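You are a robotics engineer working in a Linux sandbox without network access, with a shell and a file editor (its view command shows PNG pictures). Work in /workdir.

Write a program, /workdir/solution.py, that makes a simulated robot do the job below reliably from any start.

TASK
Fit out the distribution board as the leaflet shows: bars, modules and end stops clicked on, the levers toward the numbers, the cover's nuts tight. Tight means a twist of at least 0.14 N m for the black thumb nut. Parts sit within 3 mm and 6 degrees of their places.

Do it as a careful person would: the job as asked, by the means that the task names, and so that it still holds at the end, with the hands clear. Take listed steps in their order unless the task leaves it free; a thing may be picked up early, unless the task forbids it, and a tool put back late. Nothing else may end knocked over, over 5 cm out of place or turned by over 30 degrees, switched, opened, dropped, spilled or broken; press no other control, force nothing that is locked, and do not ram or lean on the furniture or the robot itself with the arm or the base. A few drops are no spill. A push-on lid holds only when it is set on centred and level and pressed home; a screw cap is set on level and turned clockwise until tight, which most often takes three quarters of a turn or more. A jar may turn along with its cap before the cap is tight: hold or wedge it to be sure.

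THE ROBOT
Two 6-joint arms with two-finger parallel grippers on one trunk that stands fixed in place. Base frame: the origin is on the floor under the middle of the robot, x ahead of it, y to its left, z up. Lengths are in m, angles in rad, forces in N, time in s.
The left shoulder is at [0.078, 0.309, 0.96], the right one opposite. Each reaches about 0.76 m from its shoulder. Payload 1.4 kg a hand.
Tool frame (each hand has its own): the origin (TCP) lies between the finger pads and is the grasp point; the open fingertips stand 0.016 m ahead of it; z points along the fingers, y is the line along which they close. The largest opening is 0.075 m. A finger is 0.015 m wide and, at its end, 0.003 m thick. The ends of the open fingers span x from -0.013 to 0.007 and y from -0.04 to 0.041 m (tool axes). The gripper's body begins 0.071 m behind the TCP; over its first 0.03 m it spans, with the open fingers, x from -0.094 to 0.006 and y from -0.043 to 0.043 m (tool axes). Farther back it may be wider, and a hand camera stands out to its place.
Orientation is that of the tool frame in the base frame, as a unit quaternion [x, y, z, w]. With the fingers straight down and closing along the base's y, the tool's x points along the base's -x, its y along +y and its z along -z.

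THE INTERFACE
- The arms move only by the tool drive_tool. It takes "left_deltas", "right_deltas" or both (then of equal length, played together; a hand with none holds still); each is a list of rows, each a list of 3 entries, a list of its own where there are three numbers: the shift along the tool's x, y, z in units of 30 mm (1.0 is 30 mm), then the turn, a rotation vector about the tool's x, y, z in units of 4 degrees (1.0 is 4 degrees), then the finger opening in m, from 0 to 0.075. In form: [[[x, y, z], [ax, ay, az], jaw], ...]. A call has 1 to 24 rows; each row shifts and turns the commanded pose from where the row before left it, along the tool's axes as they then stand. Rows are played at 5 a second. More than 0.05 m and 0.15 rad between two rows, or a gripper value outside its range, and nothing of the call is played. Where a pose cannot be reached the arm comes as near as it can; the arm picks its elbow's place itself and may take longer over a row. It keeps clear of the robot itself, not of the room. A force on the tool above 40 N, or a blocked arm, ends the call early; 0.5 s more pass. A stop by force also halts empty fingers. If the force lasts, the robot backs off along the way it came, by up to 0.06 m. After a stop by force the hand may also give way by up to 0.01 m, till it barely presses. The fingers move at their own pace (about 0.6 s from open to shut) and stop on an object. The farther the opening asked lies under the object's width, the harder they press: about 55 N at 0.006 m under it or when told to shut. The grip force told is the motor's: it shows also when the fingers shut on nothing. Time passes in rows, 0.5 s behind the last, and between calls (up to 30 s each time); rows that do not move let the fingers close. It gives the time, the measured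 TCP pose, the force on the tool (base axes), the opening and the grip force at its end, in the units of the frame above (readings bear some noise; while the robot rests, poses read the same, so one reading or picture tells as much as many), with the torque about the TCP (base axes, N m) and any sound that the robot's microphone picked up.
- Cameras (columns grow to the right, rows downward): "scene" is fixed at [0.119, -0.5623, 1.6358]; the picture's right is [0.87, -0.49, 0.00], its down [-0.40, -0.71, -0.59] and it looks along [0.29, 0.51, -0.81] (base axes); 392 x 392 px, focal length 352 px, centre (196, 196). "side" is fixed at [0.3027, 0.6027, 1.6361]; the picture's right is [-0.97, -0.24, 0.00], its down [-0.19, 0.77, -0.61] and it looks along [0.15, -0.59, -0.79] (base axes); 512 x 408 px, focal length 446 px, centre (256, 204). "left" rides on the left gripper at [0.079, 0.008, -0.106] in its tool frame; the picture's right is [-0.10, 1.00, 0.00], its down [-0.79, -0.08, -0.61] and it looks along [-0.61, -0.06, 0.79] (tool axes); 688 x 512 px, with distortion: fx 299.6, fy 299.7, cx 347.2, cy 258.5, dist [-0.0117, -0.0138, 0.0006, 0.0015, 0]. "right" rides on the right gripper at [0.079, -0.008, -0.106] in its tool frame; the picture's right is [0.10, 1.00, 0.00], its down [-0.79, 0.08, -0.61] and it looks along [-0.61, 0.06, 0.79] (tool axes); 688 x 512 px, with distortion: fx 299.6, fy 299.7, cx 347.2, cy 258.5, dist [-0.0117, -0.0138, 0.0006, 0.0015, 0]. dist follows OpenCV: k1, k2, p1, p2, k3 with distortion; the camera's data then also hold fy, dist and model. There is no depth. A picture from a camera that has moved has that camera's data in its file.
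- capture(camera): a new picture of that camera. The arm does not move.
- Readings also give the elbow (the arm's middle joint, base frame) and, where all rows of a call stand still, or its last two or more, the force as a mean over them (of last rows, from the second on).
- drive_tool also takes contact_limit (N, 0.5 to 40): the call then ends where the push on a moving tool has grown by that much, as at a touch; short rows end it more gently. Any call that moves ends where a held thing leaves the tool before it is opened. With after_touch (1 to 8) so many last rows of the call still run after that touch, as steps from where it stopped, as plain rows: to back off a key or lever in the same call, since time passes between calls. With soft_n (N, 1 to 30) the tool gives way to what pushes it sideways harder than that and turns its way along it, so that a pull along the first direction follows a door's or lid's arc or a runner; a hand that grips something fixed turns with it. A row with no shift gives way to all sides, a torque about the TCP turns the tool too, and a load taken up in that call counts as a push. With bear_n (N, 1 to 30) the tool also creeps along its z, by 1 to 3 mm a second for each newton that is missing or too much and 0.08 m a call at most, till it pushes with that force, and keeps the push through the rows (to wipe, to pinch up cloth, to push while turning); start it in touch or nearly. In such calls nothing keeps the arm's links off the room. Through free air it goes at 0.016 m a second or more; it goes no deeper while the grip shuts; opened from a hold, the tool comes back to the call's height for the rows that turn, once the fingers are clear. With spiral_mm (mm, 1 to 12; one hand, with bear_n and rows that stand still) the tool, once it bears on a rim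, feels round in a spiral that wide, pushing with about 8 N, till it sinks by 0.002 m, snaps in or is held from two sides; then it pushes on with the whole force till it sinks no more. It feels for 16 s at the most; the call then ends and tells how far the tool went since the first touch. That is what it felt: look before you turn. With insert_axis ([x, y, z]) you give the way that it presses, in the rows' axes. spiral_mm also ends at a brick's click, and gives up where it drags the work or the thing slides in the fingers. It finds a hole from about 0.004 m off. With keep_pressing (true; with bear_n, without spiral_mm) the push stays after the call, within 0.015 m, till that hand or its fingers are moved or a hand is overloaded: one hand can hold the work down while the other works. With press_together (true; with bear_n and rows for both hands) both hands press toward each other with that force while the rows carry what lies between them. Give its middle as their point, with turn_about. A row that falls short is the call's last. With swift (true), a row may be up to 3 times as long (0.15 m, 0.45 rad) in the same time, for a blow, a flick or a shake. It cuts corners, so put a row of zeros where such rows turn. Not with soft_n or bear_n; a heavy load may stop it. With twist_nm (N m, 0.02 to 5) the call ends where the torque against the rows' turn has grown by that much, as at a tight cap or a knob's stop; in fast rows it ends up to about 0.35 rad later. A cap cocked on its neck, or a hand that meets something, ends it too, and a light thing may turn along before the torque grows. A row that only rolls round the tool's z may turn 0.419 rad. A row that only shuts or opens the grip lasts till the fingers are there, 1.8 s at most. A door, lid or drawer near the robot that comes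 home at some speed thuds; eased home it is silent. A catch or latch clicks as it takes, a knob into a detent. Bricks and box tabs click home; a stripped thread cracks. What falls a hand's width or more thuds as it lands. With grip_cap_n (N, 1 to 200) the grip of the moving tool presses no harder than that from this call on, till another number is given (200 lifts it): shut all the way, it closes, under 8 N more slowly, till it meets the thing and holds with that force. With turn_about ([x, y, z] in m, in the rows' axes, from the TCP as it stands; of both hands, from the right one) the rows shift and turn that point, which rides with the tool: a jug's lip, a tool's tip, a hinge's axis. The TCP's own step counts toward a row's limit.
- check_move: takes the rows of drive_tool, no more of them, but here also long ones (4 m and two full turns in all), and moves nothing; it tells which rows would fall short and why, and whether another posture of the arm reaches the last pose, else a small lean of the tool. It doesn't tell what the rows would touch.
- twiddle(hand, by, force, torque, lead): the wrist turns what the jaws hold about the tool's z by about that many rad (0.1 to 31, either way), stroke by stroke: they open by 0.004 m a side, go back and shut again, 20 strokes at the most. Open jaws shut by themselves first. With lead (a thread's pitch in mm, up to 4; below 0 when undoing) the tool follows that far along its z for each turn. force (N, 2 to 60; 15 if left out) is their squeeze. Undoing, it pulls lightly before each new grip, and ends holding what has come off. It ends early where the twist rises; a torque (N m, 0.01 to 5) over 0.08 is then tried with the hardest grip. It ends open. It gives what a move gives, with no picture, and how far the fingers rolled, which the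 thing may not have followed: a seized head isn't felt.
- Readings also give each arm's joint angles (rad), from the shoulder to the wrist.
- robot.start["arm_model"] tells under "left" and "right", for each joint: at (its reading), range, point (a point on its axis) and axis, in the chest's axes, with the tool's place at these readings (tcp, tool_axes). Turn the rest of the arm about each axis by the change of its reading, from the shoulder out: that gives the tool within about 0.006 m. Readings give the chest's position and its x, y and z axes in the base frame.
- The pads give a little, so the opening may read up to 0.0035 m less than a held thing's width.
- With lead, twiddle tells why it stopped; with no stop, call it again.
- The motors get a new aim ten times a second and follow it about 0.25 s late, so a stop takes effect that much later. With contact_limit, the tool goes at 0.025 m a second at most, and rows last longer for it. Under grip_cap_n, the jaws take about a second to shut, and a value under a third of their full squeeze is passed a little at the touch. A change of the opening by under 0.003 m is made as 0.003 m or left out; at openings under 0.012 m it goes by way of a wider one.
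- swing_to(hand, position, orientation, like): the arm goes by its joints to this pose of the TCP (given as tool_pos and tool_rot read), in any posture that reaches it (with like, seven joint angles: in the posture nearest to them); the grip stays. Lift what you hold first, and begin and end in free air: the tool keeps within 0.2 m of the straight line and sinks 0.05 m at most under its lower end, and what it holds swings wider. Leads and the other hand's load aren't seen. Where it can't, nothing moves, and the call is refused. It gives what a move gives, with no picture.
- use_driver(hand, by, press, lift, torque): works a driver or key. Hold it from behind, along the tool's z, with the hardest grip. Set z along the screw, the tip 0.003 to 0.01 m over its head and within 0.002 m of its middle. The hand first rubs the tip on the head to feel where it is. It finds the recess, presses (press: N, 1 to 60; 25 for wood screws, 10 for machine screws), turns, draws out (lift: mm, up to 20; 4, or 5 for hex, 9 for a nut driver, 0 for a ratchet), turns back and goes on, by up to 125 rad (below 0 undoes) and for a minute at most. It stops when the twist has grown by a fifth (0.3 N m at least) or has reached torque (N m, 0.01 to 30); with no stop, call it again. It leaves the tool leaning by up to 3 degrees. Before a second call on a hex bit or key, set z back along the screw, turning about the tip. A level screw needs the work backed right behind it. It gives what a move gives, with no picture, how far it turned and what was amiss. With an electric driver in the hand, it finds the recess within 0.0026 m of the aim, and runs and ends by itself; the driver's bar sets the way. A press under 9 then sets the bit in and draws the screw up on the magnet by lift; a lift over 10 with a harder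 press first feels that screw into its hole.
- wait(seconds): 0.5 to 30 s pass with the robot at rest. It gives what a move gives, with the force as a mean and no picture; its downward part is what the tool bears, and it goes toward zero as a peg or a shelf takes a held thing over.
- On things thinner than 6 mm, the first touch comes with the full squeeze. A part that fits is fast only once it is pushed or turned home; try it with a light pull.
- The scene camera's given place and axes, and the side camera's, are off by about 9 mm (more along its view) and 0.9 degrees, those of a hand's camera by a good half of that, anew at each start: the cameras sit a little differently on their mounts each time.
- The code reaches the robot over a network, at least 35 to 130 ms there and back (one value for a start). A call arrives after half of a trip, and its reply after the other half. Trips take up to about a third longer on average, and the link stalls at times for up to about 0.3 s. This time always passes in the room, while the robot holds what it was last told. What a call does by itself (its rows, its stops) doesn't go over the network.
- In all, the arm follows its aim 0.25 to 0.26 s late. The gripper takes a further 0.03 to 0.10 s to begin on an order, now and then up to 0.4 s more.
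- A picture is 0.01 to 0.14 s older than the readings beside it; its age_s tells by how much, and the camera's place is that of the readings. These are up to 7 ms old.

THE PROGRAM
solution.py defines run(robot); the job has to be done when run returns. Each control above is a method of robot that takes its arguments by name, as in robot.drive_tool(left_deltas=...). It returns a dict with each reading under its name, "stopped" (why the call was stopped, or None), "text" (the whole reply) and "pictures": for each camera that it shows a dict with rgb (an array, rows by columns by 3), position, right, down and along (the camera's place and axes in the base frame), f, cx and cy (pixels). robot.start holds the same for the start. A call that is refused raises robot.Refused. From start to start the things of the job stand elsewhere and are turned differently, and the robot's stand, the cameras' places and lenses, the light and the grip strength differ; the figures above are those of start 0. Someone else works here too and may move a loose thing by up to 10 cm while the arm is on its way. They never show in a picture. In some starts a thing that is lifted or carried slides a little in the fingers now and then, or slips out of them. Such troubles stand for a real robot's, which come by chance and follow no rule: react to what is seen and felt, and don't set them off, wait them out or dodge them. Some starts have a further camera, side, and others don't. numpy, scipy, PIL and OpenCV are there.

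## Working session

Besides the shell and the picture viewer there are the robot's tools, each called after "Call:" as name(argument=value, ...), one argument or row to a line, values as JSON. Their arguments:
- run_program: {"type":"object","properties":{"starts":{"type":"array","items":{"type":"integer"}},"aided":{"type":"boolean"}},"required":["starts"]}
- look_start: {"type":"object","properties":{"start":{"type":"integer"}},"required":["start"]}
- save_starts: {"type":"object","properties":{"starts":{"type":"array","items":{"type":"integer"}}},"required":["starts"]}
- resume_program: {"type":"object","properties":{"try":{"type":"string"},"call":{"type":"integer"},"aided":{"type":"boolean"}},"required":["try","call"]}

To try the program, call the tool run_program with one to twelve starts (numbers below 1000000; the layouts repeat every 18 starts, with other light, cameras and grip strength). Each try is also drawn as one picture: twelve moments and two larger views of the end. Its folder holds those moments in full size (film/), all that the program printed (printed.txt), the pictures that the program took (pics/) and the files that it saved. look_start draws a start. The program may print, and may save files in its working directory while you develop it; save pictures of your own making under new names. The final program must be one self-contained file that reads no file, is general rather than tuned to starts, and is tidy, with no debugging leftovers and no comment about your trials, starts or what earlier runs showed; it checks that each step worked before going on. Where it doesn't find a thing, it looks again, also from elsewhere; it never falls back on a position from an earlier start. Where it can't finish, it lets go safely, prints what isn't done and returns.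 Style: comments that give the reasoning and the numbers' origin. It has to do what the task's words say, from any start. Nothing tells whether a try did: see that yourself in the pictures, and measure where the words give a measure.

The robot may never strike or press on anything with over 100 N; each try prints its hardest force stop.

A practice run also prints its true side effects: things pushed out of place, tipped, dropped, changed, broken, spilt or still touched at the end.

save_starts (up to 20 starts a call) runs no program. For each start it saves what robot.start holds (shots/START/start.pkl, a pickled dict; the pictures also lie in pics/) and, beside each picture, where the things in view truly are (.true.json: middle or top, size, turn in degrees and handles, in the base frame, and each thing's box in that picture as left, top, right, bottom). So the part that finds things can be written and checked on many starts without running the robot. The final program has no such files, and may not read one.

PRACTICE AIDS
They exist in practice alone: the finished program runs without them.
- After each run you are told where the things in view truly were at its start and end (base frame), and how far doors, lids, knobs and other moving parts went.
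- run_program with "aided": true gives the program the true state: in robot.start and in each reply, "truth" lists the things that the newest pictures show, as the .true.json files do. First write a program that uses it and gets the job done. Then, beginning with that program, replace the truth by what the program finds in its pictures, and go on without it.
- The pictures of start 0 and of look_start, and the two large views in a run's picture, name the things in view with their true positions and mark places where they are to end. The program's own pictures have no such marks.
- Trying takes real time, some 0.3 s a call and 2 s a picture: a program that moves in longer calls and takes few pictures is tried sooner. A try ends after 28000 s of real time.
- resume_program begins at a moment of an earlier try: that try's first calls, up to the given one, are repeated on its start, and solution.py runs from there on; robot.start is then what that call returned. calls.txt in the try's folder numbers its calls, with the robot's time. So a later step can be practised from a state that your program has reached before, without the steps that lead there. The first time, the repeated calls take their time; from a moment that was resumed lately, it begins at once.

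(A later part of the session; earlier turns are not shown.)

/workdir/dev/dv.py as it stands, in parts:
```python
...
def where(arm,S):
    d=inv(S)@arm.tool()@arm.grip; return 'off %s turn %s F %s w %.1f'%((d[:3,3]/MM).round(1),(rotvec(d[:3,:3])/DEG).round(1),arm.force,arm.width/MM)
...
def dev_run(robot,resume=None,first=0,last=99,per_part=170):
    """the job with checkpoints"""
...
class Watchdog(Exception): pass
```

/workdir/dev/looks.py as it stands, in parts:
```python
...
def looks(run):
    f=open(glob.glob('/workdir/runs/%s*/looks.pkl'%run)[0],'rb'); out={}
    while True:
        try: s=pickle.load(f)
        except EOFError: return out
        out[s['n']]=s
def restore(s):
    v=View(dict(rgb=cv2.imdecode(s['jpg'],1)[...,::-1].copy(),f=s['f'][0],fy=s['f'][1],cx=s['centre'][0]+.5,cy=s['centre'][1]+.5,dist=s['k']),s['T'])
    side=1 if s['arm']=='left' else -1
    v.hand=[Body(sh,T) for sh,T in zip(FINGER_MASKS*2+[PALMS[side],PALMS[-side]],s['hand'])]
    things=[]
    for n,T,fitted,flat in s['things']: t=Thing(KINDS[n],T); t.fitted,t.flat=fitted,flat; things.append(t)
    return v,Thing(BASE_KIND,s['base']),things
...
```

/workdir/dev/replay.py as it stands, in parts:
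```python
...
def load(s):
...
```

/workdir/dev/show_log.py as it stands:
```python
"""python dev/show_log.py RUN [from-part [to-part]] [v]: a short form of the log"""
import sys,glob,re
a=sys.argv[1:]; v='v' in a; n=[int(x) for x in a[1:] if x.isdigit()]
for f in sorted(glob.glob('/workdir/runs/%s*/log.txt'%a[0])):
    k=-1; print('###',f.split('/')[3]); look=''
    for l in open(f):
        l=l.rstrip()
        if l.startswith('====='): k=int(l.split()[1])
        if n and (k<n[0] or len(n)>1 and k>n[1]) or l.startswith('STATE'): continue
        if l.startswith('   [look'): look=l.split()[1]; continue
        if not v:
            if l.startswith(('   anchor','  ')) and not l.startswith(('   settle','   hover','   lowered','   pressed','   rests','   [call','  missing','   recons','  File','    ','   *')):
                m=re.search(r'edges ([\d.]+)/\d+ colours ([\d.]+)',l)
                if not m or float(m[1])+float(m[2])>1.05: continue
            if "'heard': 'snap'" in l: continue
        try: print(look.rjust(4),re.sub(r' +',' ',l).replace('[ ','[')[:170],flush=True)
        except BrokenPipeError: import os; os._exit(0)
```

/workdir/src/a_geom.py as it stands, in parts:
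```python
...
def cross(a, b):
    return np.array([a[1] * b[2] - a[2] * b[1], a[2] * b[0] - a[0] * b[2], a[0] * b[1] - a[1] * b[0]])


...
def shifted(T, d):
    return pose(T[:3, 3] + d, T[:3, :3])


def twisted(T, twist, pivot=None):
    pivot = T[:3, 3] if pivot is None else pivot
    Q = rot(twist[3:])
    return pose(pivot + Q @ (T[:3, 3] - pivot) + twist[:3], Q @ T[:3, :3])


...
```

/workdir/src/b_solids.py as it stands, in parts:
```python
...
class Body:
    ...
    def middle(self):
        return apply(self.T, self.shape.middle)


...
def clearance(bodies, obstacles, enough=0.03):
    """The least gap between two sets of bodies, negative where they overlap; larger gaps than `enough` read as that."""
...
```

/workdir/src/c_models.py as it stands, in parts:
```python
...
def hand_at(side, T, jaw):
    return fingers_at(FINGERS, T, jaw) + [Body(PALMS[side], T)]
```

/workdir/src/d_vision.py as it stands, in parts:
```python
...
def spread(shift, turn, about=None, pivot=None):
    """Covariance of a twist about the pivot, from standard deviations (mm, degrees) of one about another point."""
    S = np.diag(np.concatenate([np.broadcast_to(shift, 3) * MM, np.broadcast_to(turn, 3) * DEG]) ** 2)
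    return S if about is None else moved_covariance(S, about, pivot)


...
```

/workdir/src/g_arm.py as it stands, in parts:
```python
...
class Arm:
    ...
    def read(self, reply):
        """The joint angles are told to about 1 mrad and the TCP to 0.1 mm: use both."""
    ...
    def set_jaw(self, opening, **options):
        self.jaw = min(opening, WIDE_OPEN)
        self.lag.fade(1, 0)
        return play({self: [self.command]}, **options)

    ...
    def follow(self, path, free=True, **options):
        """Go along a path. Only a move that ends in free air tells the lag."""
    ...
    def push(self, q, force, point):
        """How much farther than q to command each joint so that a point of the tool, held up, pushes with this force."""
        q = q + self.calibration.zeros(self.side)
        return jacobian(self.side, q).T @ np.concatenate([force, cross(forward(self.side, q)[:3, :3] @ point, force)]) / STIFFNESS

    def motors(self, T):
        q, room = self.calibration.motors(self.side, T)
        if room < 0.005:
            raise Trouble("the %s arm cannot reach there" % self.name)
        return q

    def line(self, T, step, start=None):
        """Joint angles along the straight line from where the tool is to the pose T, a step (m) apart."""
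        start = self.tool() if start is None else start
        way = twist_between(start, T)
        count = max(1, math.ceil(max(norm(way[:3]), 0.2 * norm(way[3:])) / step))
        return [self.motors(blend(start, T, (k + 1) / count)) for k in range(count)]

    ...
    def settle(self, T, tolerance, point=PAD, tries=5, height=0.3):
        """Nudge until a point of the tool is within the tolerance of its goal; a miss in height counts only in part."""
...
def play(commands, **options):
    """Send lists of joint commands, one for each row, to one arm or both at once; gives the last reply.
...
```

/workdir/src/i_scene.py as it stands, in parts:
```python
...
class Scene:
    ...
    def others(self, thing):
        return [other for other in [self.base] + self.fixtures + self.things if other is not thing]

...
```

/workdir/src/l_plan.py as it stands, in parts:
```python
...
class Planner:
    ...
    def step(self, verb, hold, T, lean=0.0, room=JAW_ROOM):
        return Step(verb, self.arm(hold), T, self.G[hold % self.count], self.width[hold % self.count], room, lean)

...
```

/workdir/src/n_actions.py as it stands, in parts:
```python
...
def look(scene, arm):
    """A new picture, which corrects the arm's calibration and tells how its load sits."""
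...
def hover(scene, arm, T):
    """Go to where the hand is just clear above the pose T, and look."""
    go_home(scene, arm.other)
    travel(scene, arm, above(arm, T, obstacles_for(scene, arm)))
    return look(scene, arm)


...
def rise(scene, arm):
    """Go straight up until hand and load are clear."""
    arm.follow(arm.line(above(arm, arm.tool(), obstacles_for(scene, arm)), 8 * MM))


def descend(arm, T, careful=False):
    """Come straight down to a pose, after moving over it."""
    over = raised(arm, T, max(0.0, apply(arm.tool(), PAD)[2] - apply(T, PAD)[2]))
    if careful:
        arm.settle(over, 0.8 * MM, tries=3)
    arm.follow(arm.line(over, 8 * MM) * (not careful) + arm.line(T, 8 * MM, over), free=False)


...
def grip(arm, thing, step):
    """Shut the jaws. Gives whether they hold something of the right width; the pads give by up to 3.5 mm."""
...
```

```bash
cd /workdir; cat > tmp/nut_x.txt <<'EOF'
lib.DEBUG=1
old_fit=lib.fit_in
def fit_nut(scene,thing,step,*_):
    if thing.shape is not NUT: return old_fit(scene,thing,step)
    arm,seat=step.arm,step.T
    tool_at=lambda offset,height: shifted(seat,offset+height*MM*Z)@inv(arm.grip)
    hover(scene,arm,tool_at(0*X,8))
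    descend(arm,tool_at(0*X,15),True)
    look(scene,arm)
    for attempt in range(8):
        aim,foot=0.6*MM*math.sqrt(attempt)*rz(2.4*attempt)@X,arm.grip[:3,3]
        over=tool_at(aim,13)
        arm.settle(over,0.6*MM,foot,4); print('   hover',where(arm,seat))
        arm.follow(arm.line(tool_at(aim,8),2.5*MM,over),free=False); print('   lowered',where(arm,seat))
        q0=arm.q; P=[]
        for f in ((0,0,-4),(4,0,-4),(-4,0,-4),(0,4,-4),(0,-4,-4),(0,0,-2)):
            play({arm:[q0+arm.push(q0,np.array(f,float),foot)]*2}); print('   * push',f,where(arm,seat)); P.append(thing.T[:3,3])
        if np.ptp(P,axis=0)[:2].max()<1.5*MM: break
        arm.follow(arm.line(over,6*MM))
    else: raise Watchdog()
    centre=thing.T[:3,3].copy(); start=arm.tool(); w=arm.holding
    tool=lambda a,dz=0: twisted(start,np.r_[0,0,dz,0,0,a*DEG],centre)
    obst=scene.others(thing)
    ok=lambda a: arm.calibration.motors(arm.side,tool(a))[1]>0.1 and clearance(hand_at(arm.side,tool(a,-8*MM),w+8*MM),obst,3*MM)>0.5*MM
    lo=next(a for a in range(0,-200,-5) if not ok(a-5) or a<=-100); hi=next(a for a in range(0,200,5) if not ok(a+5) or a>=100)
    print('   * range',lo,hi,'tilt %.0f'%(math.acos(-start[2,2])/DEG),where(arm,seat))
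    arm.set_jaw(w-10*MM,grip_cap_n=20); print('   * capped %.1f'%(arm.width/MM))
    arm.held=None; angle=0; total=0; dz=0
    at=lambda a,dz=0: arm.motors(tool(a,dz))
    tq=lambda: (arm.torque+np.cross(arm.tool()[:3,3]-centre,arm.force))[2]
    for stroke in range(16):
        for a in np.linspace(angle,lo,3)[1:]:
            n=max(1,int(abs(a-angle)/6)); r=arm.follow([at(x,dz) for x in np.linspace(angle,a,n+1)[1:]],free=False); total+=angle-a; angle=a
            print('   * turned %d torque %.2f'%(total,tq()),((arm.tool()@arm.grip)[:3,3]-seat[:3,3])/MM,arm.force,'trail',((arm.command-arm.q)*1e3).round(),'w %.1f'%(arm.width/MM),r.get(arm.name+'_grip_force'))
        stop=tq()>0.25
        arm.set_jaw(w+8*MM)
        arm.follow([at(x,dz) for x in np.linspace(angle,hi,int((hi-angle)/7)+1)[1:]]); angle=hi
        v=look(scene,arm); thing.flat=False; f=fit(v,[thing],scene.others(thing),TABLE,thing.middle(),spread((1,1,3),1)); thing.T=f.move@thing.T; print('   * nut at',(inv(seat)@thing.T)[:3,3]/MM,'%.2f'%f.score)
        if stop or stroke==15: break
        dz=np.clip(thing.T[2,3]-centre[2],-0.01,0)
        arm.settle(tool(hi,dz),1.2*MM,tries=2,height=1.0)
        arm.set_jaw(w-10*MM,grip_cap_n=20); print('   * shut %.1f'%(arm.width/MM))
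    arm.set_jaw(w+8*MM,grip_cap_n=200)
    rise(scene,arm); thing.fitted=True; look(scene,arm)
lib.ACTIONS['fit']=fit_nut
@logged
def run(robot): dev_run(robot,first=17,last=19,per_part=220)
EOF
cat dev/head.txt tmp/nut_x.txt > solution.py; head -c 300 solution.py
```

```text
import sys; sys.path.insert(0,'/workdir/dev'); import build; lib=build.load(); globals().update({k:v for k,v in vars(lib).items() if not k.startswith('__')})
lib.DEBUG=1
old_fit=lib.fit_in
def fit_nut(scene,thing,step,*_):
    if thing.shape is not NUT: return old_fit(scene,thing,step)
    arm,seat=
```

Call:
run_program(
  starts=[0,5,7],
)

```text
start 0: the program ran to its end; ended at 219 s after 169 calls; force stops 0; side effects: board nut0 is still touched; picture: runs/033_start0/film.png
truly, at the start (base frame, m): black cable entry middle [0.532, 0.367, 0.751], turned 145.0 degrees; black cable entry middle [0.541, -0.219, 0.751], turned 108.0 degrees; copper busbar middle [0.313, 0.073, 0.743], turned 101.0 degrees; board cover middle [0.676, -0.035, 0.771], turned -90.0 degrees; wide red main switch middle [0.365, 0.316, 0.758], turned -139.0 degrees; wide black leakage breaker middle [0.715, -0.26, 0.758], turned -85.0 degrees; yellow band breaker middle [0.575, 0.161, 0.778], turned -102.0 degrees; blue band breaker middle [0.343, 0.208, 0.778], turned -68.0 degrees; blue band breaker middle [0.594, -0.281, 0.778], turned -103.0 degrees; red band breaker middle [0.461, -0.242, 0.778], turned -87.0 degrees; green band breaker middle [0.472, 0.216, 0.778], turned -72.0 degrees; red band breaker middle [0.443, 0.141, 0.778], turned -90.0 degrees; green band breaker middle [0.424, -0.332, 0.778], turned -103.0 degrees; plain blank module middle [0.581, -0.366, 0.749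], turned 35.0 degrees; grey end stop middle [0.691, 0.212, 0.745], turned -42.0 degrees; black thumb nut middle [0.381, 0.091, 0.747], turned 96.0 degrees
truly, at the end (base frame, m): black cable entry middle [0.532, 0.367, 0.751], turned 145.0 degrees; black cable entry middle [0.541, -0.219, 0.751], turned 108.0 degrees; copper busbar middle [0.313, 0.073, 0.743], turned 101.0 degrees; board cover middle [0.486, -0.041, 0.797], turned -90.0 degrees; wide red main switch middle [0.365, 0.316, 0.758], turned -139.0 degrees; wide black leakage breaker middle [0.715, -0.26, 0.758], turned -85.0 degrees; yellow band breaker middle [0.575, 0.161, 0.778], turned -102.0 degrees; blue band breaker middle [0.343, 0.208, 0.778], turned -68.0 degrees; blue band breaker middle [0.594, -0.281, 0.778], turned -103.0 degrees; red band breaker middle [0.461, -0.242, 0.778], turned -87.0 degrees; green band breaker middle [0.472, 0.216, 0.778], turned -72.0 degrees; red band breaker middle [0.443, 0.141, 0.778], turned -90.0 degrees; green band breaker middle [0.424, -0.332, 0.778], turned -103.0 degrees; plain blank module middle [0.581, -0.366, 0.749], turned 35.0 degrees; grey end stop middle [0.691, 0.212, 0.745], turned -42.0 degrees; black thumb nut middle [0.492, 0.098, 0.827], turned 95.0 degrees
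EXC

start 5: the program ran to its end; ended at 199 s after 153 calls; force stops 0; side effects: board nut0 is still touched; picture: runs/033_start5/film.png
truly, at the start (base frame, m): black cable entry middle [0.488, 0.306, 0.751], turned -152.0 degrees; black cable entry middle [0.667, -0.323, 0.751], turned 83.0 degrees; copper busbar middle [0.303, -0.063, 0.743], turned 97.0 degrees; board cover middle [0.682, -0.049, 0.771], turned -88.0 degrees; wide red main switch middle [0.735, 0.225, 0.758], turned -168.0 degrees; wide black leakage breaker middle [0.499, -0.363, 0.758], turned 15.0 degrees; yellow band breaker middle [0.55, 0.136, 0.778], turned -100.0 degrees; blue band breaker middle [0.433, 0.234, 0.778], turned -85.0 degrees; blue band breaker middle [0.616, -0.281, 0.778], turned -88.0 degrees; red band breaker middle [0.432, -0.224, 0.778], turned -109.0 degrees; green band breaker middle [0.539, 0.207, 0.778], turned -72.0 degrees; red band breaker middle [0.425, 0.183, 0.778], turned -95.0 degrees; green band breaker middle [0.455, -0.288, 0.778], turned -89.0 degrees; plain blank module middle [0.54, -0.236, 0.775], turned -93.0 degrees; grey end stop middle [0.65, 0.167, 0.745], turned -81.0 degrees; black thumb nut middle [0.307, 0.049, 0.747], turned 23.0 degrees
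truly, at the end (base frame, m): black cable entry middle [0.488, 0.306, 0.751], turned -152.0 degrees; black cable entry middle [0.667, -0.323, 0.751], turned 83.0 degrees; copper busbar middle [0.303, -0.063, 0.743], turned 97.0 degrees; board cover middle [0.485, -0.041, 0.797], turned -90.0 degrees; wide red main switch middle [0.735, 0.225, 0.758], turned -168.0 degrees; wide black leakage breaker middle [0.499, -0.363, 0.758], turned 15.0 degrees; yellow band breaker middle [0.55, 0.136, 0.778], turned -100.0 degrees; blue band breaker middle [0.433, 0.234, 0.778], turned -85.0 degrees; blue band breaker middle [0.616, -0.281, 0.778], turned -88.0 degrees; red band breaker middle [0.432, -0.224, 0.778], turned -109.0 degrees; green band breaker middle [0.539, 0.207, 0.778], turned -72.0 degrees; red band breaker middle [0.425, 0.183, 0.778], turned -95.0 degrees; green band breaker middle [0.455, -0.288, 0.778], turned -89.0 degrees; plain blank module middle [0.54, -0.236, 0.775], turned -93.0 degrees; grey end stop middle [0.65, 0.167, 0.745], turned -81.0 degrees; black thumb nut middle [0.477, 0.103, 0.821], turned 18.0 degrees
EXC

start 7: the program ran to its end; ended at 208 s after 154 calls; force stops 0; side effects: board nut0 is still touched; picture: runs/033_start7/film.png
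truly, at the start (base frame, m): black cable entry middle [0.53, 0.2, 0.751], turned 167.0 degrees; black cable entry middle [0.359, -0.371, 0.751], turned 172.0 degrees; copper busbar middle [0.35, -0.04, 0.755], turned -90.0 degrees; board cover middle [0.678, -0.04, 0.771], turned -90.0 degrees; wide red main switch middle [0.698, 0.206, 0.758], turned 36.0 degrees; wide black leakage breaker middle [0.499, -0.393, 0.758], turned -100.0 degrees; yellow band breaker middle [0.534, 0.149, 0.778], turned -107.0 degrees; blue band breaker middle [0.428, 0.248, 0.778], turned -58.0 degrees; blue band breaker middle [0.558, -0.313, 0.778], turned -81.0 degrees; red band breaker middle [0.409, -0.245, 0.778], turned -89.0 degrees; green band breaker middle [0.57, 0.244, 0.778], turned -97.0 degrees; red band breaker middle [0.416, 0.175, 0.778], turned -95.0 degrees; green band breaker middle [0.353, -0.298, 0.778], turned -103.0 degrees; plain blank module middle [0.547, -0.264, 0.749], turned 0.0 degrees; grey end stop middle [0.514, 0.326, 0.745], turned -78.0 degrees; black thumb nut middle [0.349, 0.23, 0.747], turned 37.0 degrees
truly, at the end (base frame, m): black cable entry middle [0.53, 0.2, 0.751], turned 167.0 degrees; black cable entry middle [0.359, -0.371, 0.751], turned 172.0 degrees; copper busbar middle [0.35, -0.04, 0.755], turned -90.0 degrees; board cover middle [0.485, -0.041, 0.797], turned -90.0 degrees; wide red main switch middle [0.698, 0.206, 0.758], turned 36.0 degrees; wide black leakage breaker middle [0.499, -0.393, 0.758], turned -100.0 degrees; yellow band breaker middle [0.534, 0.149, 0.778], turned -107.0 degrees; blue band breaker middle [0.428, 0.248, 0.778], turned -58.0 degrees; blue band breaker middle [0.558, -0.313, 0.778],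 turned -81.0 degrees; red band breaker middle [0.409, -0.245, 0.778], turned -89.0 degrees; green band breaker middle [0.57, 0.244, 0.778], turned -97.0 degrees; red band breaker middle [0.416, 0.175, 0.778], turned -95.0 degrees; green band breaker middle [0.353, -0.298, 0.778], turned -103.0 degrees; plain blank module middle [0.547, -0.264, 0.749], turned 0.0 degrees; grey end stop middle [0.514, 0.326, 0.745], turned -78.0 degrees; black thumb nut middle [0.483, 0.106, 0.823], turned 38.0 degrees
EXC
```

```bash
cd /workdir; python dev/show_log.py 033_start0 18 | head -130
```

```text
### 033_start0
     ===== 18 thumb nut
     PLAN thumb nut piL30/22 fiL30/22 1.1 t=100 call 61 cpu 43
  69 PLAN thumb nut fiL30/22 1.0 t=115 call 69 cpu 45
  71  settle 3 [-1.703 1.209 -1.298] miss 2.1 room 1.03 [-3.5 0.8 -1.1]
  76  hover off [0.2 -0.1 13.7] turn [-0.1 -0.1 0. ] F [2.1 -1.8 1. ] w 20.4
  76  lowered off [2.2 -0.9 11.3] turn [-0.3 -0.6 0.1] F [1.5 -0.2 3.7] w 20.4
  76  * push (0, 0, -4) off [1.8 -0.7 11.3] turn [-0.3 -0.5 -0. ] F [5. -2.5 3.8] w 20.4
  76  * push (4, 0, -4) off [14.2 -0.1 15.5] turn [-1.1 -2.9 0.9] F [-7. 2.6 0.1] w 20.4
  76  * push (-4, 0, -4) off [0.6 2.4 9.7] turn [0.1 -0.2 0.2] F [2.7 2. 2.8] w 20.4
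  76  * push (0, 4, -4) off [2. 13.2 8.8] turn [2.1 -0.5 1.2] F [2.8 -4.4 4.4] w 20.4
  76  * push (0, -4, -4) off [-0.3 4.2 9.1] turn [0.2 -0.1 0.2] F [2. 2.9 1.3] w 20.4
  76  * push (0, 0, -2) off [0.1 6.8 8.9] turn [0.7 -0.1 0.5] F [5.1 -1.5 2. ] w 20.4
  76  settle 4 [1.495 -0.251 -0.338] miss 1.5 room 1.09 [-0.6 0.8 -0.9]
  76  hover off [1.1 0.2 12.7] turn [-0.2 -0.2 0. ] F [-0.6 0.8 -0.9] w 20.4
  76  lowered off [0.1 -0.6 11.2] turn [0. -0.1 -0.1] F [-2.7 2.5 4.3] w 20.4
  76  * push (0, 0, -4) off [0.5 0.8 11.2] turn [0. -0. 0.] F [0.2 -0.7 3.3] w 20.4
  76  * push (4, 0, -4) off [13.2 0.4 13.5] turn [-0.6 -2.6 0.8] F [-1.3 0.1 1. ] w 20.4
  76  * push (-4, 0, -4) off [0.8 2.7 7.8] turn [0.5 0. 0.2] F [2.9 1.7 0.7] w 20.4
  76  * push (0, 4, -4) off [2.5 9.9 7.4] turn [1.5 -0.2 1.1] F [4.1 -4.1 1.1] w 20.4
  76  * push (0, -4, -4) off [0.8 3. 8. ] turn [0.7 0. 0.6] F [3.8 2.8 1.8] w 20.4
  76  * push (0, 0, -2) off [1.5 5.3 7.8] turn [1.2 -0. 0.5] F [0.8 0.8 0.9] w 20.4
  76  settle 4 [-0.805 -0.973 -0.531] miss 1.3 room 1.09 [2.6 -2.1 -0.5]
  76  hover off [-0.7 -1.8 12.5] turn [-0.1 0.2 0. ] F [2.6 -2.1 -0.5] w 20.4
  76  lowered off [1. -3.1 11.3] turn [-0.3 -0.2 -0. ] F [3.2 -1.2 3.2] w 20.4
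  76  * push (0, 0, -4) off [0.7 -2.9 10.9] turn [-0.3 -0.1 -0.1] F [-1.4 0.3 3.4] w 20.4
  76  * push (4, 0, -4) off [13.9 -4.8 13.3] turn [-1.2 -3.1 0.7] F [1.8 -1.3 1.8] w 20.4
  76  * push (-4, 0, -4) off [1.8 -2.4 8.1] turn [-0.2 -0.4 0. ] F [-0.7 3.8 0.4] w 20.4
  76  * push (0, 4, -4) off [3.1 10.1 7.9] turn [1.9 -0.4 1.3] F [-2.7 -1.4 1.2] w 20.4
  76  * push (0, -4, -4) off [1. 3.3 7.6] turn [0.8 -0. 0.6] F [-1.3 5. 1.2] w 20.4
  76  * push (0, 0, -2) off [1.1 5.1 7.7] turn [1.2 -0. 0.6] F [-1.4 1.2 -0.3] w 20.4
  76  hover off [0.4 0.5 12.2] turn [0.1 0.2 0. ] F [1.2 -0.3 -3.2] w 20.4
  76  lowered off [2.3 -0.1 11.1] turn [-0.2 -0.3 0. ] F [0.6 -0.5 2.5] w 20.4
  76  * push (0, 0, -4) off [1.9 0.4 10.9] turn [0. -0.2 0.1] F [0.9 -1. 2.2] w 20.4
  76  * push (4, 0, -4) off [14. 0.1 14.2] turn [-0.8 -2.7 0.9] F [4. -2.5 0.6] w 20.4
  76  * push (-4, 0, -4) off [0.8 3.2 7.1] turn [0.4 0.1 0.3] F [4.6 1.9 3. ] w 20.4
  76  * push (0, 4, -4) off [3.1 9.8 7.4] turn [1.3 -0.2 1.1] F [-0.3 -1.9 2.6] w 20.4
  76  * push (0, -4, -4) off [1.2 3.1 7.7] turn [0.4 0. 0.5] F [-2.8 5.6 0.6] w 20.4
  76  * push (0, 0, -2) off [2. 5.2 7.6] turn [0.7 -0. 0.5] F [-3.4 2.6 -0.3] w 20.4
  76  hover off [-0.9 0.2 11.9] turn [0.1 0.5 0.2] F [3.6 -2.9 0. ] w 20.4
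  76  lowered off [-2.2 -1.2 10.9] turn [-0.1 0.1 0. ] F [0.7 0.3 3.3] w 20.4
  76  * push (0, 0, -4) off [-4.4 0.3 9.2] turn [-0.1 0.8 0. ] F [-4. 2. 0.4] w 20.4
  76  * push (4, 0, -4) off [-2.2 0.7 7.8] turn [-0.1 0.5 0.3] F [-6.6 3.5 1.1] w 20.4
  76  * push (-4, 0, -4) off [-7.1 -0.6 6.5] turn [0.2 1.4 -0.4] F [3.1 -0.2 2.3] w 20.4
  76  * push (0, 4, -4) off [-3.1 3. 7.2] turn [0.4 0.7 0.2] F [1.5 -5.4 4.7] w 20.4
  76  * push (0, -4, -4) off [-5.2 -3.7 7.5] turn [-0.4 1.1 -0.3] F [0.5 2.4 3.9] w 20.4
  76  * push (0, 0, -2) off [-3.5 0.3 7.8] turn [0. 0.9 0. ] F [1.5 -2.4 2. ] w 20.4
  76  settle 4 [-2.317 0.562 -1.393] miss 2.4 room 1.08 [0. -0.9 -0.1]
  76  hover off [-1.2 -0.2 11.6] turn [0. 0.7 0. ] F [0. -0.9 -0.1] w 20.4
  76  lowered off [-1.5 -0.4 10.5] turn [0.2 0.7 -0.4] F [1.2 -1. 6.9] w 20.4
  76  * push (0, 0, -4) off [-4.4 0.5 7.2] turn [0.5 1.4 -0.4] F [-1.7 0.5 1.6] w 20.4
  76  * push (4, 0, -4) off [-2.1 0.8 7.7] turn [0.6 0.9 -0.2] F [-4.4 0.7 3.7] w 20.4
  76  * push (-4, 0, -4) off [-7.6 -1.1 6.7] turn [0.6 1.9 -0.8] F [2.8 -0.8 2.9] w 20.4
  76  * push (0, 4, -4) off [-3.4 3.1 7.1] turn [0.9 1.3 -0.2] F [0.3 -3.6 2.2] w 20.4
  76  * push (0, -4, -4) off [-5.2 -4. 7.3] turn [-0.1 1.4 -0.7] F [1.4 3.4 4.7] w 20.4
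  76  * push (0, 0, -2) off [-3.7 0. 7.4] turn [0.4 1.3 -0.3] F [-2.5 0.9 1.3] w 20.4
  76  settle 4 [1.847 -0.909 1.534] miss 2.1 room 1.09 [-4. 1.1 -1.7]
  76  hover off [1.5 0.5 14.5] turn [-0.1 -0.1 -0.1] F [-4. 1.1 -1.7] w 20.4
  76  lowered off [1.9 -1.3 11.5] turn [-0.4 -0.7 -0.2] F [-0.6 -0.4 3.6] w 20.4
  76  * push (0, 0, -4) off [1.6 -0.8 11.3] turn [-0.4 -0.6 -0.3] F [-1.1 0.1 3.6] w 20.4
  76  * push (4, 0, -4) off [12. -0.8 9.7] turn [-0.6 -2.5 0.4] F [-1.8 0.5 0.6] w 20.4
  76  * push (-4, 0, -4) off [1.9 -0.9 7.1] turn [-0. -0.3 -0.2] F [4.1 0.7 1.1] w 20.4
  76  * push (0, 4, -4) off [5.8 8.8 7.6] turn [1.7 -1. 0.8] F [4.7 -5.1 2.9] w 20.4
  76  * push (0, -4, -4) off [1.8 -10.9 8.1] turn [-2.2 -0.3 -0.9] F [0.8 3.3 0.7] w 20.4
  76  * push (0, 0, -2) off [2.9 -6.7 8. ] turn [-1.3 -0.5 -0.5] F [1.5 -1.7 0. ] w 20.4
  76  settle 4 [-0.008 -1.364 1.471] miss 1.4 room 1.09 [6.1 -3.1 0.2]
  76  hover off [-0.7 -2.8 14.5] turn [-0.2 -0.4 -0.3] F [6.1 -3.1 0.2] w 20.4
  76  lowered off [1. -2.4 11.5] turn [-0.3 -0.5 -0.1] F [-1.9 1.2 2.9] w 20.4
  76  * push (0, 0, -4) off [1.3 -1.2 11.3] turn [-0.3 -0.4 -0.1] F [3. -2.4 3.5] w 20.4
  76  * push (4, 0, -4) off [12.3 -0.1 14.7] turn [-0.9 -2.6 0.8] F [-4. 2.5 1.3] w 20.4
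  76  * push (-4, 0, -4) off [1.1 1. 9.1] turn [0.1 -0.2 0.2] F [2.8 1.4 0.8] w 20.4
  76  * push (0, 4, -4) off [2.8 10. 8.1] turn [1.8 -0.5 1.2] F [2. -1.8 3.2] w 20.4
  76  * push (0, -4, -4) off [0.9 3. 8.1] turn [0.7 -0.4 0.5] F [1.3 3. 1.2] w 20.4
  76  * push (0, 0, -2) off [1.4 4.8 8.2] turn [1. -0.5 0.5] F [2.6 0.1 0.7] w 20.4
  76 Traceback (most recent call last):
  76  File "/workdir/dev/dv.py", line 83, in run
  76  try: fn(robot)
  76  ~~^^^^^^^
  76  File "solution.py", line 48, in run
  76  def run(robot): dev_run(robot,first=17,last=19,per_part=220)
  76  ~~~~~~~^^^^^^^^^^^^^^^^^^^^^^^^^^^^^^^^^^^^^
  76  File "/workdir/dev/dv.py", line 143, in dev_run
  76  if not install(scene,KINDS[name],seat_of(scene,place)): print('GAVE UP',name); break
  76  ~~~~~~~^^^^^^^^^^^^^^^^^^^^^^^^^^^^^^^^^^^^^^^^
  76  File "/workdir/src/o_job.py", line 116, in install
  76  advance(scene, thing, seat, doubt)
  76  ~~~~~~~^^^^^^^^^^^^^^^^^^^^^^^^^^^
  76  File "/workdir/src/o_job.py", line 75, in advance
  76  ACTIONS[steps[0].verb](scene, thing, *steps)
  76  ~~~~~~~~~~~~~~~~~~~~~~^^^^^^^^^^^^^^^^^^^^^^
  76  File "solution.py", line 21, in fit_nut
  76  else: raise Watchdog()
  76  ^^^^^^^^^^^^^^^^
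  76 lib.Watchdog
  76 wall 261 cpu 46
```

```bash
cd /workdir; cat dev/looks.py | head -30; python dev/looks.py 033_start0 76 z; python dev/show_log.py 033_start5 18 | grep -v settle | head -24 | cut -c1-100;  python dev/show_log.py 033_start5 18 | grep push | tail -3;  python dev/show_log.py 033_start7 18 | grep push | tail -3
```

```text
"""python dev/looks.py RUN n1 n2 ... : overlays of the believed state on the program's pictures -> tmp/a.png"""
exec(open('/workdir/dev/dv.py').read())
def looks(run):
    f=open(glob.glob('/workdir/runs/%s*/looks.pkl'%run)[0],'rb'); out={}
    while True:
        try: s=pickle.load(f)
        except EOFError: return out
        out[s['n']]=s
def restore(s):
    v=View(dict(rgb=cv2.imdecode(s['jpg'],1)[...,::-1].copy(),f=s['f'][0],fy=s['f'][1],cx=s['centre'][0]+.5,cy=s['centre'][1]+.5,dist=s['k']),s['T'])
    side=1 if s['arm']=='left' else -1
    v.hand=[Body(sh,T) for sh,T in zip(FINGER_MASKS*2+[PALMS[side],PALMS[-side]],s['hand'])]
    things=[]
    for n,T,fitted,flat in s['things']: t=Thing(KINDS[n],T); t.fitted,t.flat=fitted,flat; things.append(t)
    return v,Thing(BASE_KIND,s['base']),things
if __name__=='__main__':
    L=looks(sys.argv[1]); ims=[]; plain='p' in sys.argv; zoom='z' in sys.argv
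    for n in [int(a) for a in sys.argv[2:] if a.isdigit()]:
        v,base,things=restore(L[n])
        if plain: im=cv2.resize(v.rgb[::-1,::-1,::-1],None,fx=2 if zoom else 1,fy=2 if zoom else 1,interpolation=cv2.INTER_CUBIC)
        else: im=overlay(v,[base]+things,[],TABLE,s=2 if zoom else 1,full=True)
        if zoom: im=np.ascontiguousarray(im[256:768,344:1032])
        cv2.putText(im,str(n),(3,16),0,0.6,(0,255,255),2); ims.append(im)
    cv2.imwrite('/workdir/tmp/a.png',grid(ims,min(2,len(ims))))
### 033_start5
     ===== 18 thumb nut
     PLAN thumb nut piL10/22 fiL10/22 0.4 t=93 call 59 cpu 40
  69 PLAN thumb nut fiL10/22 0.3 t=108 call 69 cpu 41
  76  hover off [-0.3 -0.1 12.9] turn [-0.2 -0.1 -0.1] F [-5.6 2.6 -2.8] w 20.6
  76  lowered off [-0.1 -0.1 11.2] turn [-0.2 0. -0.1] F [1.3 -0.5 4.3] w 20.6
  76  * push (0, 0, -4) off [-0.5 -0.2 11.1] turn [-0.2 0.1 -0.1] F [-1.2 0.7 4.1] w 20.6
  76  * push (4, 0, -4) off [22.1 -1.4 11. ] turn [-0.7 -4.5 -0.3] F [-5.7 3.2 0.3] w 20.6
  76  * push (-4, 0, -4) off [4.3 -0.7 7.9] turn [-0.1 -0.7 -0.3] F [6.6 -1.4 1.8] w 20.6
  76  * push (0, 4, -4) off [6.7 10.2 7.2] turn [1.8 -1.1 0.3] F [-4.4 0.7 3.4] w 20.6
  76  * push (0, -4, -4) off [4.9 -9.5 8. ] turn [-2.1 -1. -0.8] F [2.4 1.2 2.9] w 20.6
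  76  * push (0, 0, -2) off [4.3 -4.4 8.3] turn [-1.3 -0.7 -0.4] F [3.7 -1.9 1. ] w 20.6
  76  hover off [-1.4 0.4 12.5] turn [-0.1 0.4 -0.2] F [7.2 -4.2 1.8] w 20.6
  76  lowered off [-1.6 -0.6 11.4] turn [0.1 0.3 -0. ] F [6.3 -2.4 5.1] w 20.6
  76  * push (0, 0, -4) off [-2.3 -0.9 11.3] turn [0.1 0.3 -0.1] F [2.1 -1.3 3.6] w 20.6
  76  * push (4, 0, -4) off [20.8 -1.9 11.3] turn [-0.5 -4.4 -0. ] F [-6.8 2.6 -0.2] w 20.6
  76  * push (-4, 0, -4) off [3.5 -2. 8.6] turn [-0.1 -0.7 -0.3] F [1. 2. 1.4] w 20.6
  76  * push (0, 4, -4) off [-3.5 22.1 6.3] turn [4.6 0.8 0.8] F [0. 0.2 0.7] w 20.6
  76  * push (0, -4, -4) off [-6.7 11.3 5. ] turn [2.4 1.5 0.5] F [-4.1 6.6 1. ] w 20.6
  76  * push (0, 0, -2) off [-7.1 13. 5.4] turn [2.7 1.6 0.5] F [3.6 -0.5 0.7] w 20.6
  76  hover off [-5.4 9. 9.9] turn [1.7 1.4 0.5] F [-1.7 3.1 -1.8] w 20.6
  76  lowered off [-5.5 9.2 8.4] turn [1.7 1.5 0.5] F [4.7 -1.2 3.1] w 20.6
  76  * push (0, 0, -4) off [-5.9 10.3 7.8] turn [1.9 1.6 0.6] F [2. -0.5 4.2] w 20.6
  76  * push (4, 0, -4) off [16.3 7.7 8.4] turn [1. -3.1 0.4] F [-3.5 0.9 0.2] w 20.6
  76  * push (0, 4, -4) off [-16.4 35.6 0.9] turn [7.4 3.9 1.6] F [-1.9 -0.2 2.2] w 20.6
  76  * push (0, -4, -4) off [-13.5 19. -0.5] turn [3.9 3.3 1. ] F [-11.1 10.4 -0.6] w 20.6
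  76  * push (0, 0, -2) off [-13.4 20.7 0.6] turn [4.1 3.4 1. ] F [0.8 0.7 0. ] w 20.6
  73  * push (0, 4, -4) off [-3.8 33. -0.6] turn [5.9 1.2 1.3] F [-0.7 0.2 1.6] w 20.4
  73  * push (0, -4, -4) off [-5.6 21.5 -1.8] turn [3.7 1.4 0.9] F [2. 4.7 1.3] w 20.4
  73  * push (0, 0, -2) off [-5.4 23.7 -1.6] turn [4. 1.5 0.9] F [-1.6 2.1 -0.4] w 20.4
```

View /workdir/tmp/a.png

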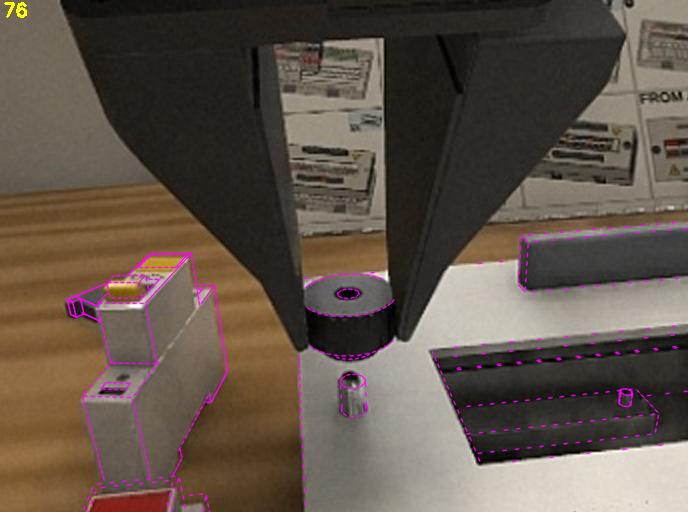

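```bash
cd /workdir; python - <<'EOF'
import json,glob
seen={}
for f in glob.glob('shots/*/pics/*.true.json')+glob.glob('shots/*/*.true.json'):
    d=json.load(open(f))
    for t in (d if isinstance(d,list) else d.get('things',d)):
        n=t.get('name') or t.get('what')
        seen.setdefault(n,t)
for n,t in seen.items(): print(t)
EOF
python dev/looks.py 033_start0 76 66 z p; grep -n "look" runs/033_start0/log.txt | tail -6
```

```text
{'name': 'black cable entry', 'centre': [0.421, 0.22, 0.751], 'size': [0.032, 0.014, 0.022], 'yaw': 25.0, 'tilt': 0, 'foot_top_z': [0.74, 0.762]}
{'name': 'copper busbar', 'centre': [0.439, -0.119, 0.743], 'size': [0.124, 0.006, 0.02], 'yaw': -85.0, 'tilt': 90, 'foot_top_z': [0.74, 0.746], 'box': [254, 235, 289, 277]}
{'name': 'board cover', 'centre': [0.722, -0.133, 0.771], 'size': [0.292, 0.16, 0.061], 'yaw': -86.0, 'tilt': 0, 'foot_top_z': [0.74, 0.801], 'box': [107, 131, 244, 247]}
{'name': 'wide red main switch', 'centre': [0.749, 0.105, 0.758], 'size': [0.036, 0.085, 0.076], 'yaw': 38.0, 'tilt': 90, 'foot_top_z': [0.74, 0.776], 'box': [69, 223, 117, 268]}
{'name': 'wide black leakage breaker', 'centre': [0.644, -0.482, 0.758], 'size': [0.036, 0.085, 0.076], 'yaw': -76.0, 'tilt': 90, 'foot_top_z': [0.74, 0.776], 'box': [276, 107, 312, 138]}
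{'name': 'yellow band breaker', 'centre': [0.626, 0.073, 0.778], 'size': [0.018, 0.085, 0.076], 'yaw': -90.0, 'tilt': 0, 'foot_top_z': [0.74, 0.816], 'box': [123, 241, 161, 282]}
{'name': 'blue band breaker', 'centre': [0.436, 0.1, 0.778], 'size': [0.018, 0.085, 0.076], 'yaw': -92.0, 'tilt': 0, 'foot_top_z': [0.74, 0.816], 'box': [180, 302, 221, 347]}
{'name': 'red band breaker', 'centre': [0.488, -0.323, 0.778], 'size': [0.018, 0.085, 0.076], 'yaw': -99.0, 'tilt': 0, 'foot_top_z': [0.74, 0.816], 'box': [293, 163, 325, 202]}
{'name': 'green band breaker', 'centre': [0.615, 0.154, 0.778], 'size': [0.018, 0.085, 0.076], 'yaw': -66.0, 'tilt': 0, 'foot_top_z': [0.74, 0.816], 'box': [91, 273, 139, 306]}
{'name': 'plain blank module', 'centre': [0.78, -0.388, 0.749], 'size': [0.018, 0.085, 0.07], 'yaw': -127.0, 'tilt': 90, 'foot_top_z': [0.74, 0.758], 'box': [216, 111, 252, 139]}
{'name': 'grey end stop', 'centre': [0.631, 0.25, 0.745], 'size': [0.01, 0.048, 0.04], 'yaw': 103.0, 'tilt': 90, 'foot_top_z': [0.74, 0.75], 'box': [56, 312, 90, 341]}
{'name': 'black thumb nut', 'centre': [0.556, 0.226, 0.747], 'size': [0.022, 0.022, 0.014], 'yaw': -139.0, 'tilt': 0, 'foot_top_z': [0.74, 0.754], 'box': [101, 333, 114, 346]}
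59:   [look 61 right]
66:   [look 64 left]
69:   [look 66 left]
74:   [look 69 left]
78:   [look 71 left]
82:   [look 76 left]
```

```bash
cd /workdir; sed -n 60,82p runs/033_start0/log.txt | cut -c1-190; cat > tmp/n1.py <<'EOF'
exec(open('/workdir/dev/looks.py').read().split("if __name__")[0])
for run,truth in (('033_start0',(0.381-0.486,0.091+0.041)),('033_start5',(0.307-0.485,0.049+0.041)),('033_start7',(0.349-0.485,0.23+0.041))):
    L=looks(run); print(run,truth)
    for n in sorted(L)[-6:]:
        v,base,things=restore(L[n])
        nuts=[t for t in things if t.shape is NUT]; t=max(nuts,key=lambda t:t.T[1,3])
        cam=inv(base.T)@v.T
        print(n,L[n]['arm'],'nut in board',(inv(base.T)@t.T)[:3,3]/MM,'in cam',(inv(v.T)@t.T)[:3,3]/MM,'cam',cam[:3,3]/MM)
EOF
python tmp/n1.py
```

```text
   locate cover edges 0.67/344 colours 0.90 shown 0.39 [0.451 0.04  0.643] [-0.051 -0.025  0.015]
   rests [-0.465 -0.032  0.614] [0.046 0.031 0.016]
===== 18 thumb nut
STATE p18 at call 61 t 99.6
PLAN thumb nut piL30/22 fiL30/22 1.1 t=100 call 61 cpu 43
   anchor 0.69/199 [-1.061 -0.322  1.27 ] [-0.086 -0.078 -0.148]
   [look 64 left]
   locate thumb nut edges 0.83/77 colours 0.88 shown 1.00 [-2.882  0.354 -0.002] [-0.003  0.004  1.49 ]
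   anchor 0.64/75 [-1.48   0.382  0.472] [-0.082  0.059 -0.022]
   [look 66 left]
   locate thumb nut edges 0.56/83 colours 0.93 shown 1.00 [ 0.085 -0.211 -0.048] [-0.01  -0.008  0.352]
   closed 20.4 on 22.0 miss [ 1.211 -0.21   0.848]
   anchor 0.64/83 [0.44  0.045 1.086] [-0.043 -0.033  0.042]
   held thumb nut edges 0.64/0 colours 0.76 shown 0.96 [-0.1  0.  -0.1][ 0.   0.4 -0. ] wide 0.67 [ 0.2 -0.2 -0.1][ 0.3  1.7 -0.1]
   [look 69 left]
PLAN thumb nut fiL30/22 1.0 t=115 call 69 cpu 45
   anchor 0.63/424 [-0.938  1.057 -1.726] [ 0.176  0.255 -0.068]
   held thumb nut edges 0.77/0 colours 0.71 shown 0.96 [-0.2  0.1 -0.1][ 0.   0.1 -0. ] wide 0.78 [ 0.1 -0.1 -0.2][-0.2  1.3 -0.1]
   [look 71 left]
   settle 3 [-1.703  1.209 -1.298] miss 2.1 room 1.03 [-3.5  0.8 -1.1]
   anchor 0.64/426 [0.341 0.432 0.214] [-0.012  0.005  0.004]
   held thumb nut edges 0.75/0 colours 0.73 shown 0.95 [-0.2  0.1 -0.1][ 0.   0.4 -0. ] wide 0.74 [ 0.2 -0.3 -0.2][-0.2  1.3  0.2]
   [look 76 left]
033_start0 (-0.10499999999999998, 0.132)
61 right nut in board [-104.288  130.94    -0.   ] in cam [ 49.03  -51.129 317.352] cam [ -45.583 -117.066  201.933]
64 left nut in board [-104.288  130.94    -0.   ] in cam [ -6.681 -88.971 169.251] cam [-226.296  142.074  146.957]
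66 left nut in board [-107.143  131.254   -0.   ] in cam [ -3.094 -22.912 141.412] cam [-229.152  139.092   74.728]
69 left nut in board [-106.919  130.546   41.583] in cam [ -3.271 -22.45  141.778] cam [-229.236  138.861  116.315]
71 left nut in board [ -2.237 133.045  97.36 ] in cam [ -3.209 -22.363 141.815] cam [-124.769  141.443  171.774]
76 left nut in board [  1.711 132.791  84.719] in cam [ -3.229 -22.443 141.78 ] cam [-121.239  141.858  158.317]
033_start5 (-0.178, 0.09)
59 right nut in board [-177.464   89.069    0.   ] in cam [129.194 -64.713 274.669] cam [ -47.343 -107.359  202.005]
62 left nut in board [-177.464   89.069    0.   ] in cam [ -1.951 -31.117 180.097] cam [-205.732  196.931  144.824]
64 left nut in board [-178.46    90.064    0.   ] in cam [ -0.579 -11.297 161.531] cam [-208.048  197.875  117.139]
69 left nut in board [-178.874   90.55    20.395] in cam [  1.153 -10.086 162.509] cam [-209.637  198.391  138.447]
71 left nut in board [ -0.713 134.529  96.999] in cam [  1.125 -10.093 162.51 ] cam [-22.294 245.307 214.367]
76 left nut in board [ -0.528 131.894  84.491] in cam [  1.035 -10.116 162.516] cam [-21.375 243.558 201.159]
033_start7 (-0.136, 0.271)
59 right nut in board [-135.869  269.745    0.   ] in cam [ 66.931  30.817 442.508] cam [ -43.789 -122.626  196.999]
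62 left nut in board [-135.869  269.745    0.   ] in cam [  3.58  -60.006 203.23 ] cam [-133.03   380.64   180.583]
64 left nut in board [-136.744  269.79     0.   ] in cam [  5.207 -17.509 162.816] cam [-133.219  379.115  121.978]
67 left nut in board [-136.686  269.596   32.306] in cam [  4.068 -16.516 161.426] cam [-132.911  378.608  152.513]
69 left nut in board [  0.504 134.677  96.887] in cam [  4.031 -16.449 161.434] cam [  3.186 244.228 216.633]
73 left nut in board [ -0.778 134.727  81.431] in cam [  4.029 -16.486 161.428] cam [  3.642 243.532 201.8  ]
```

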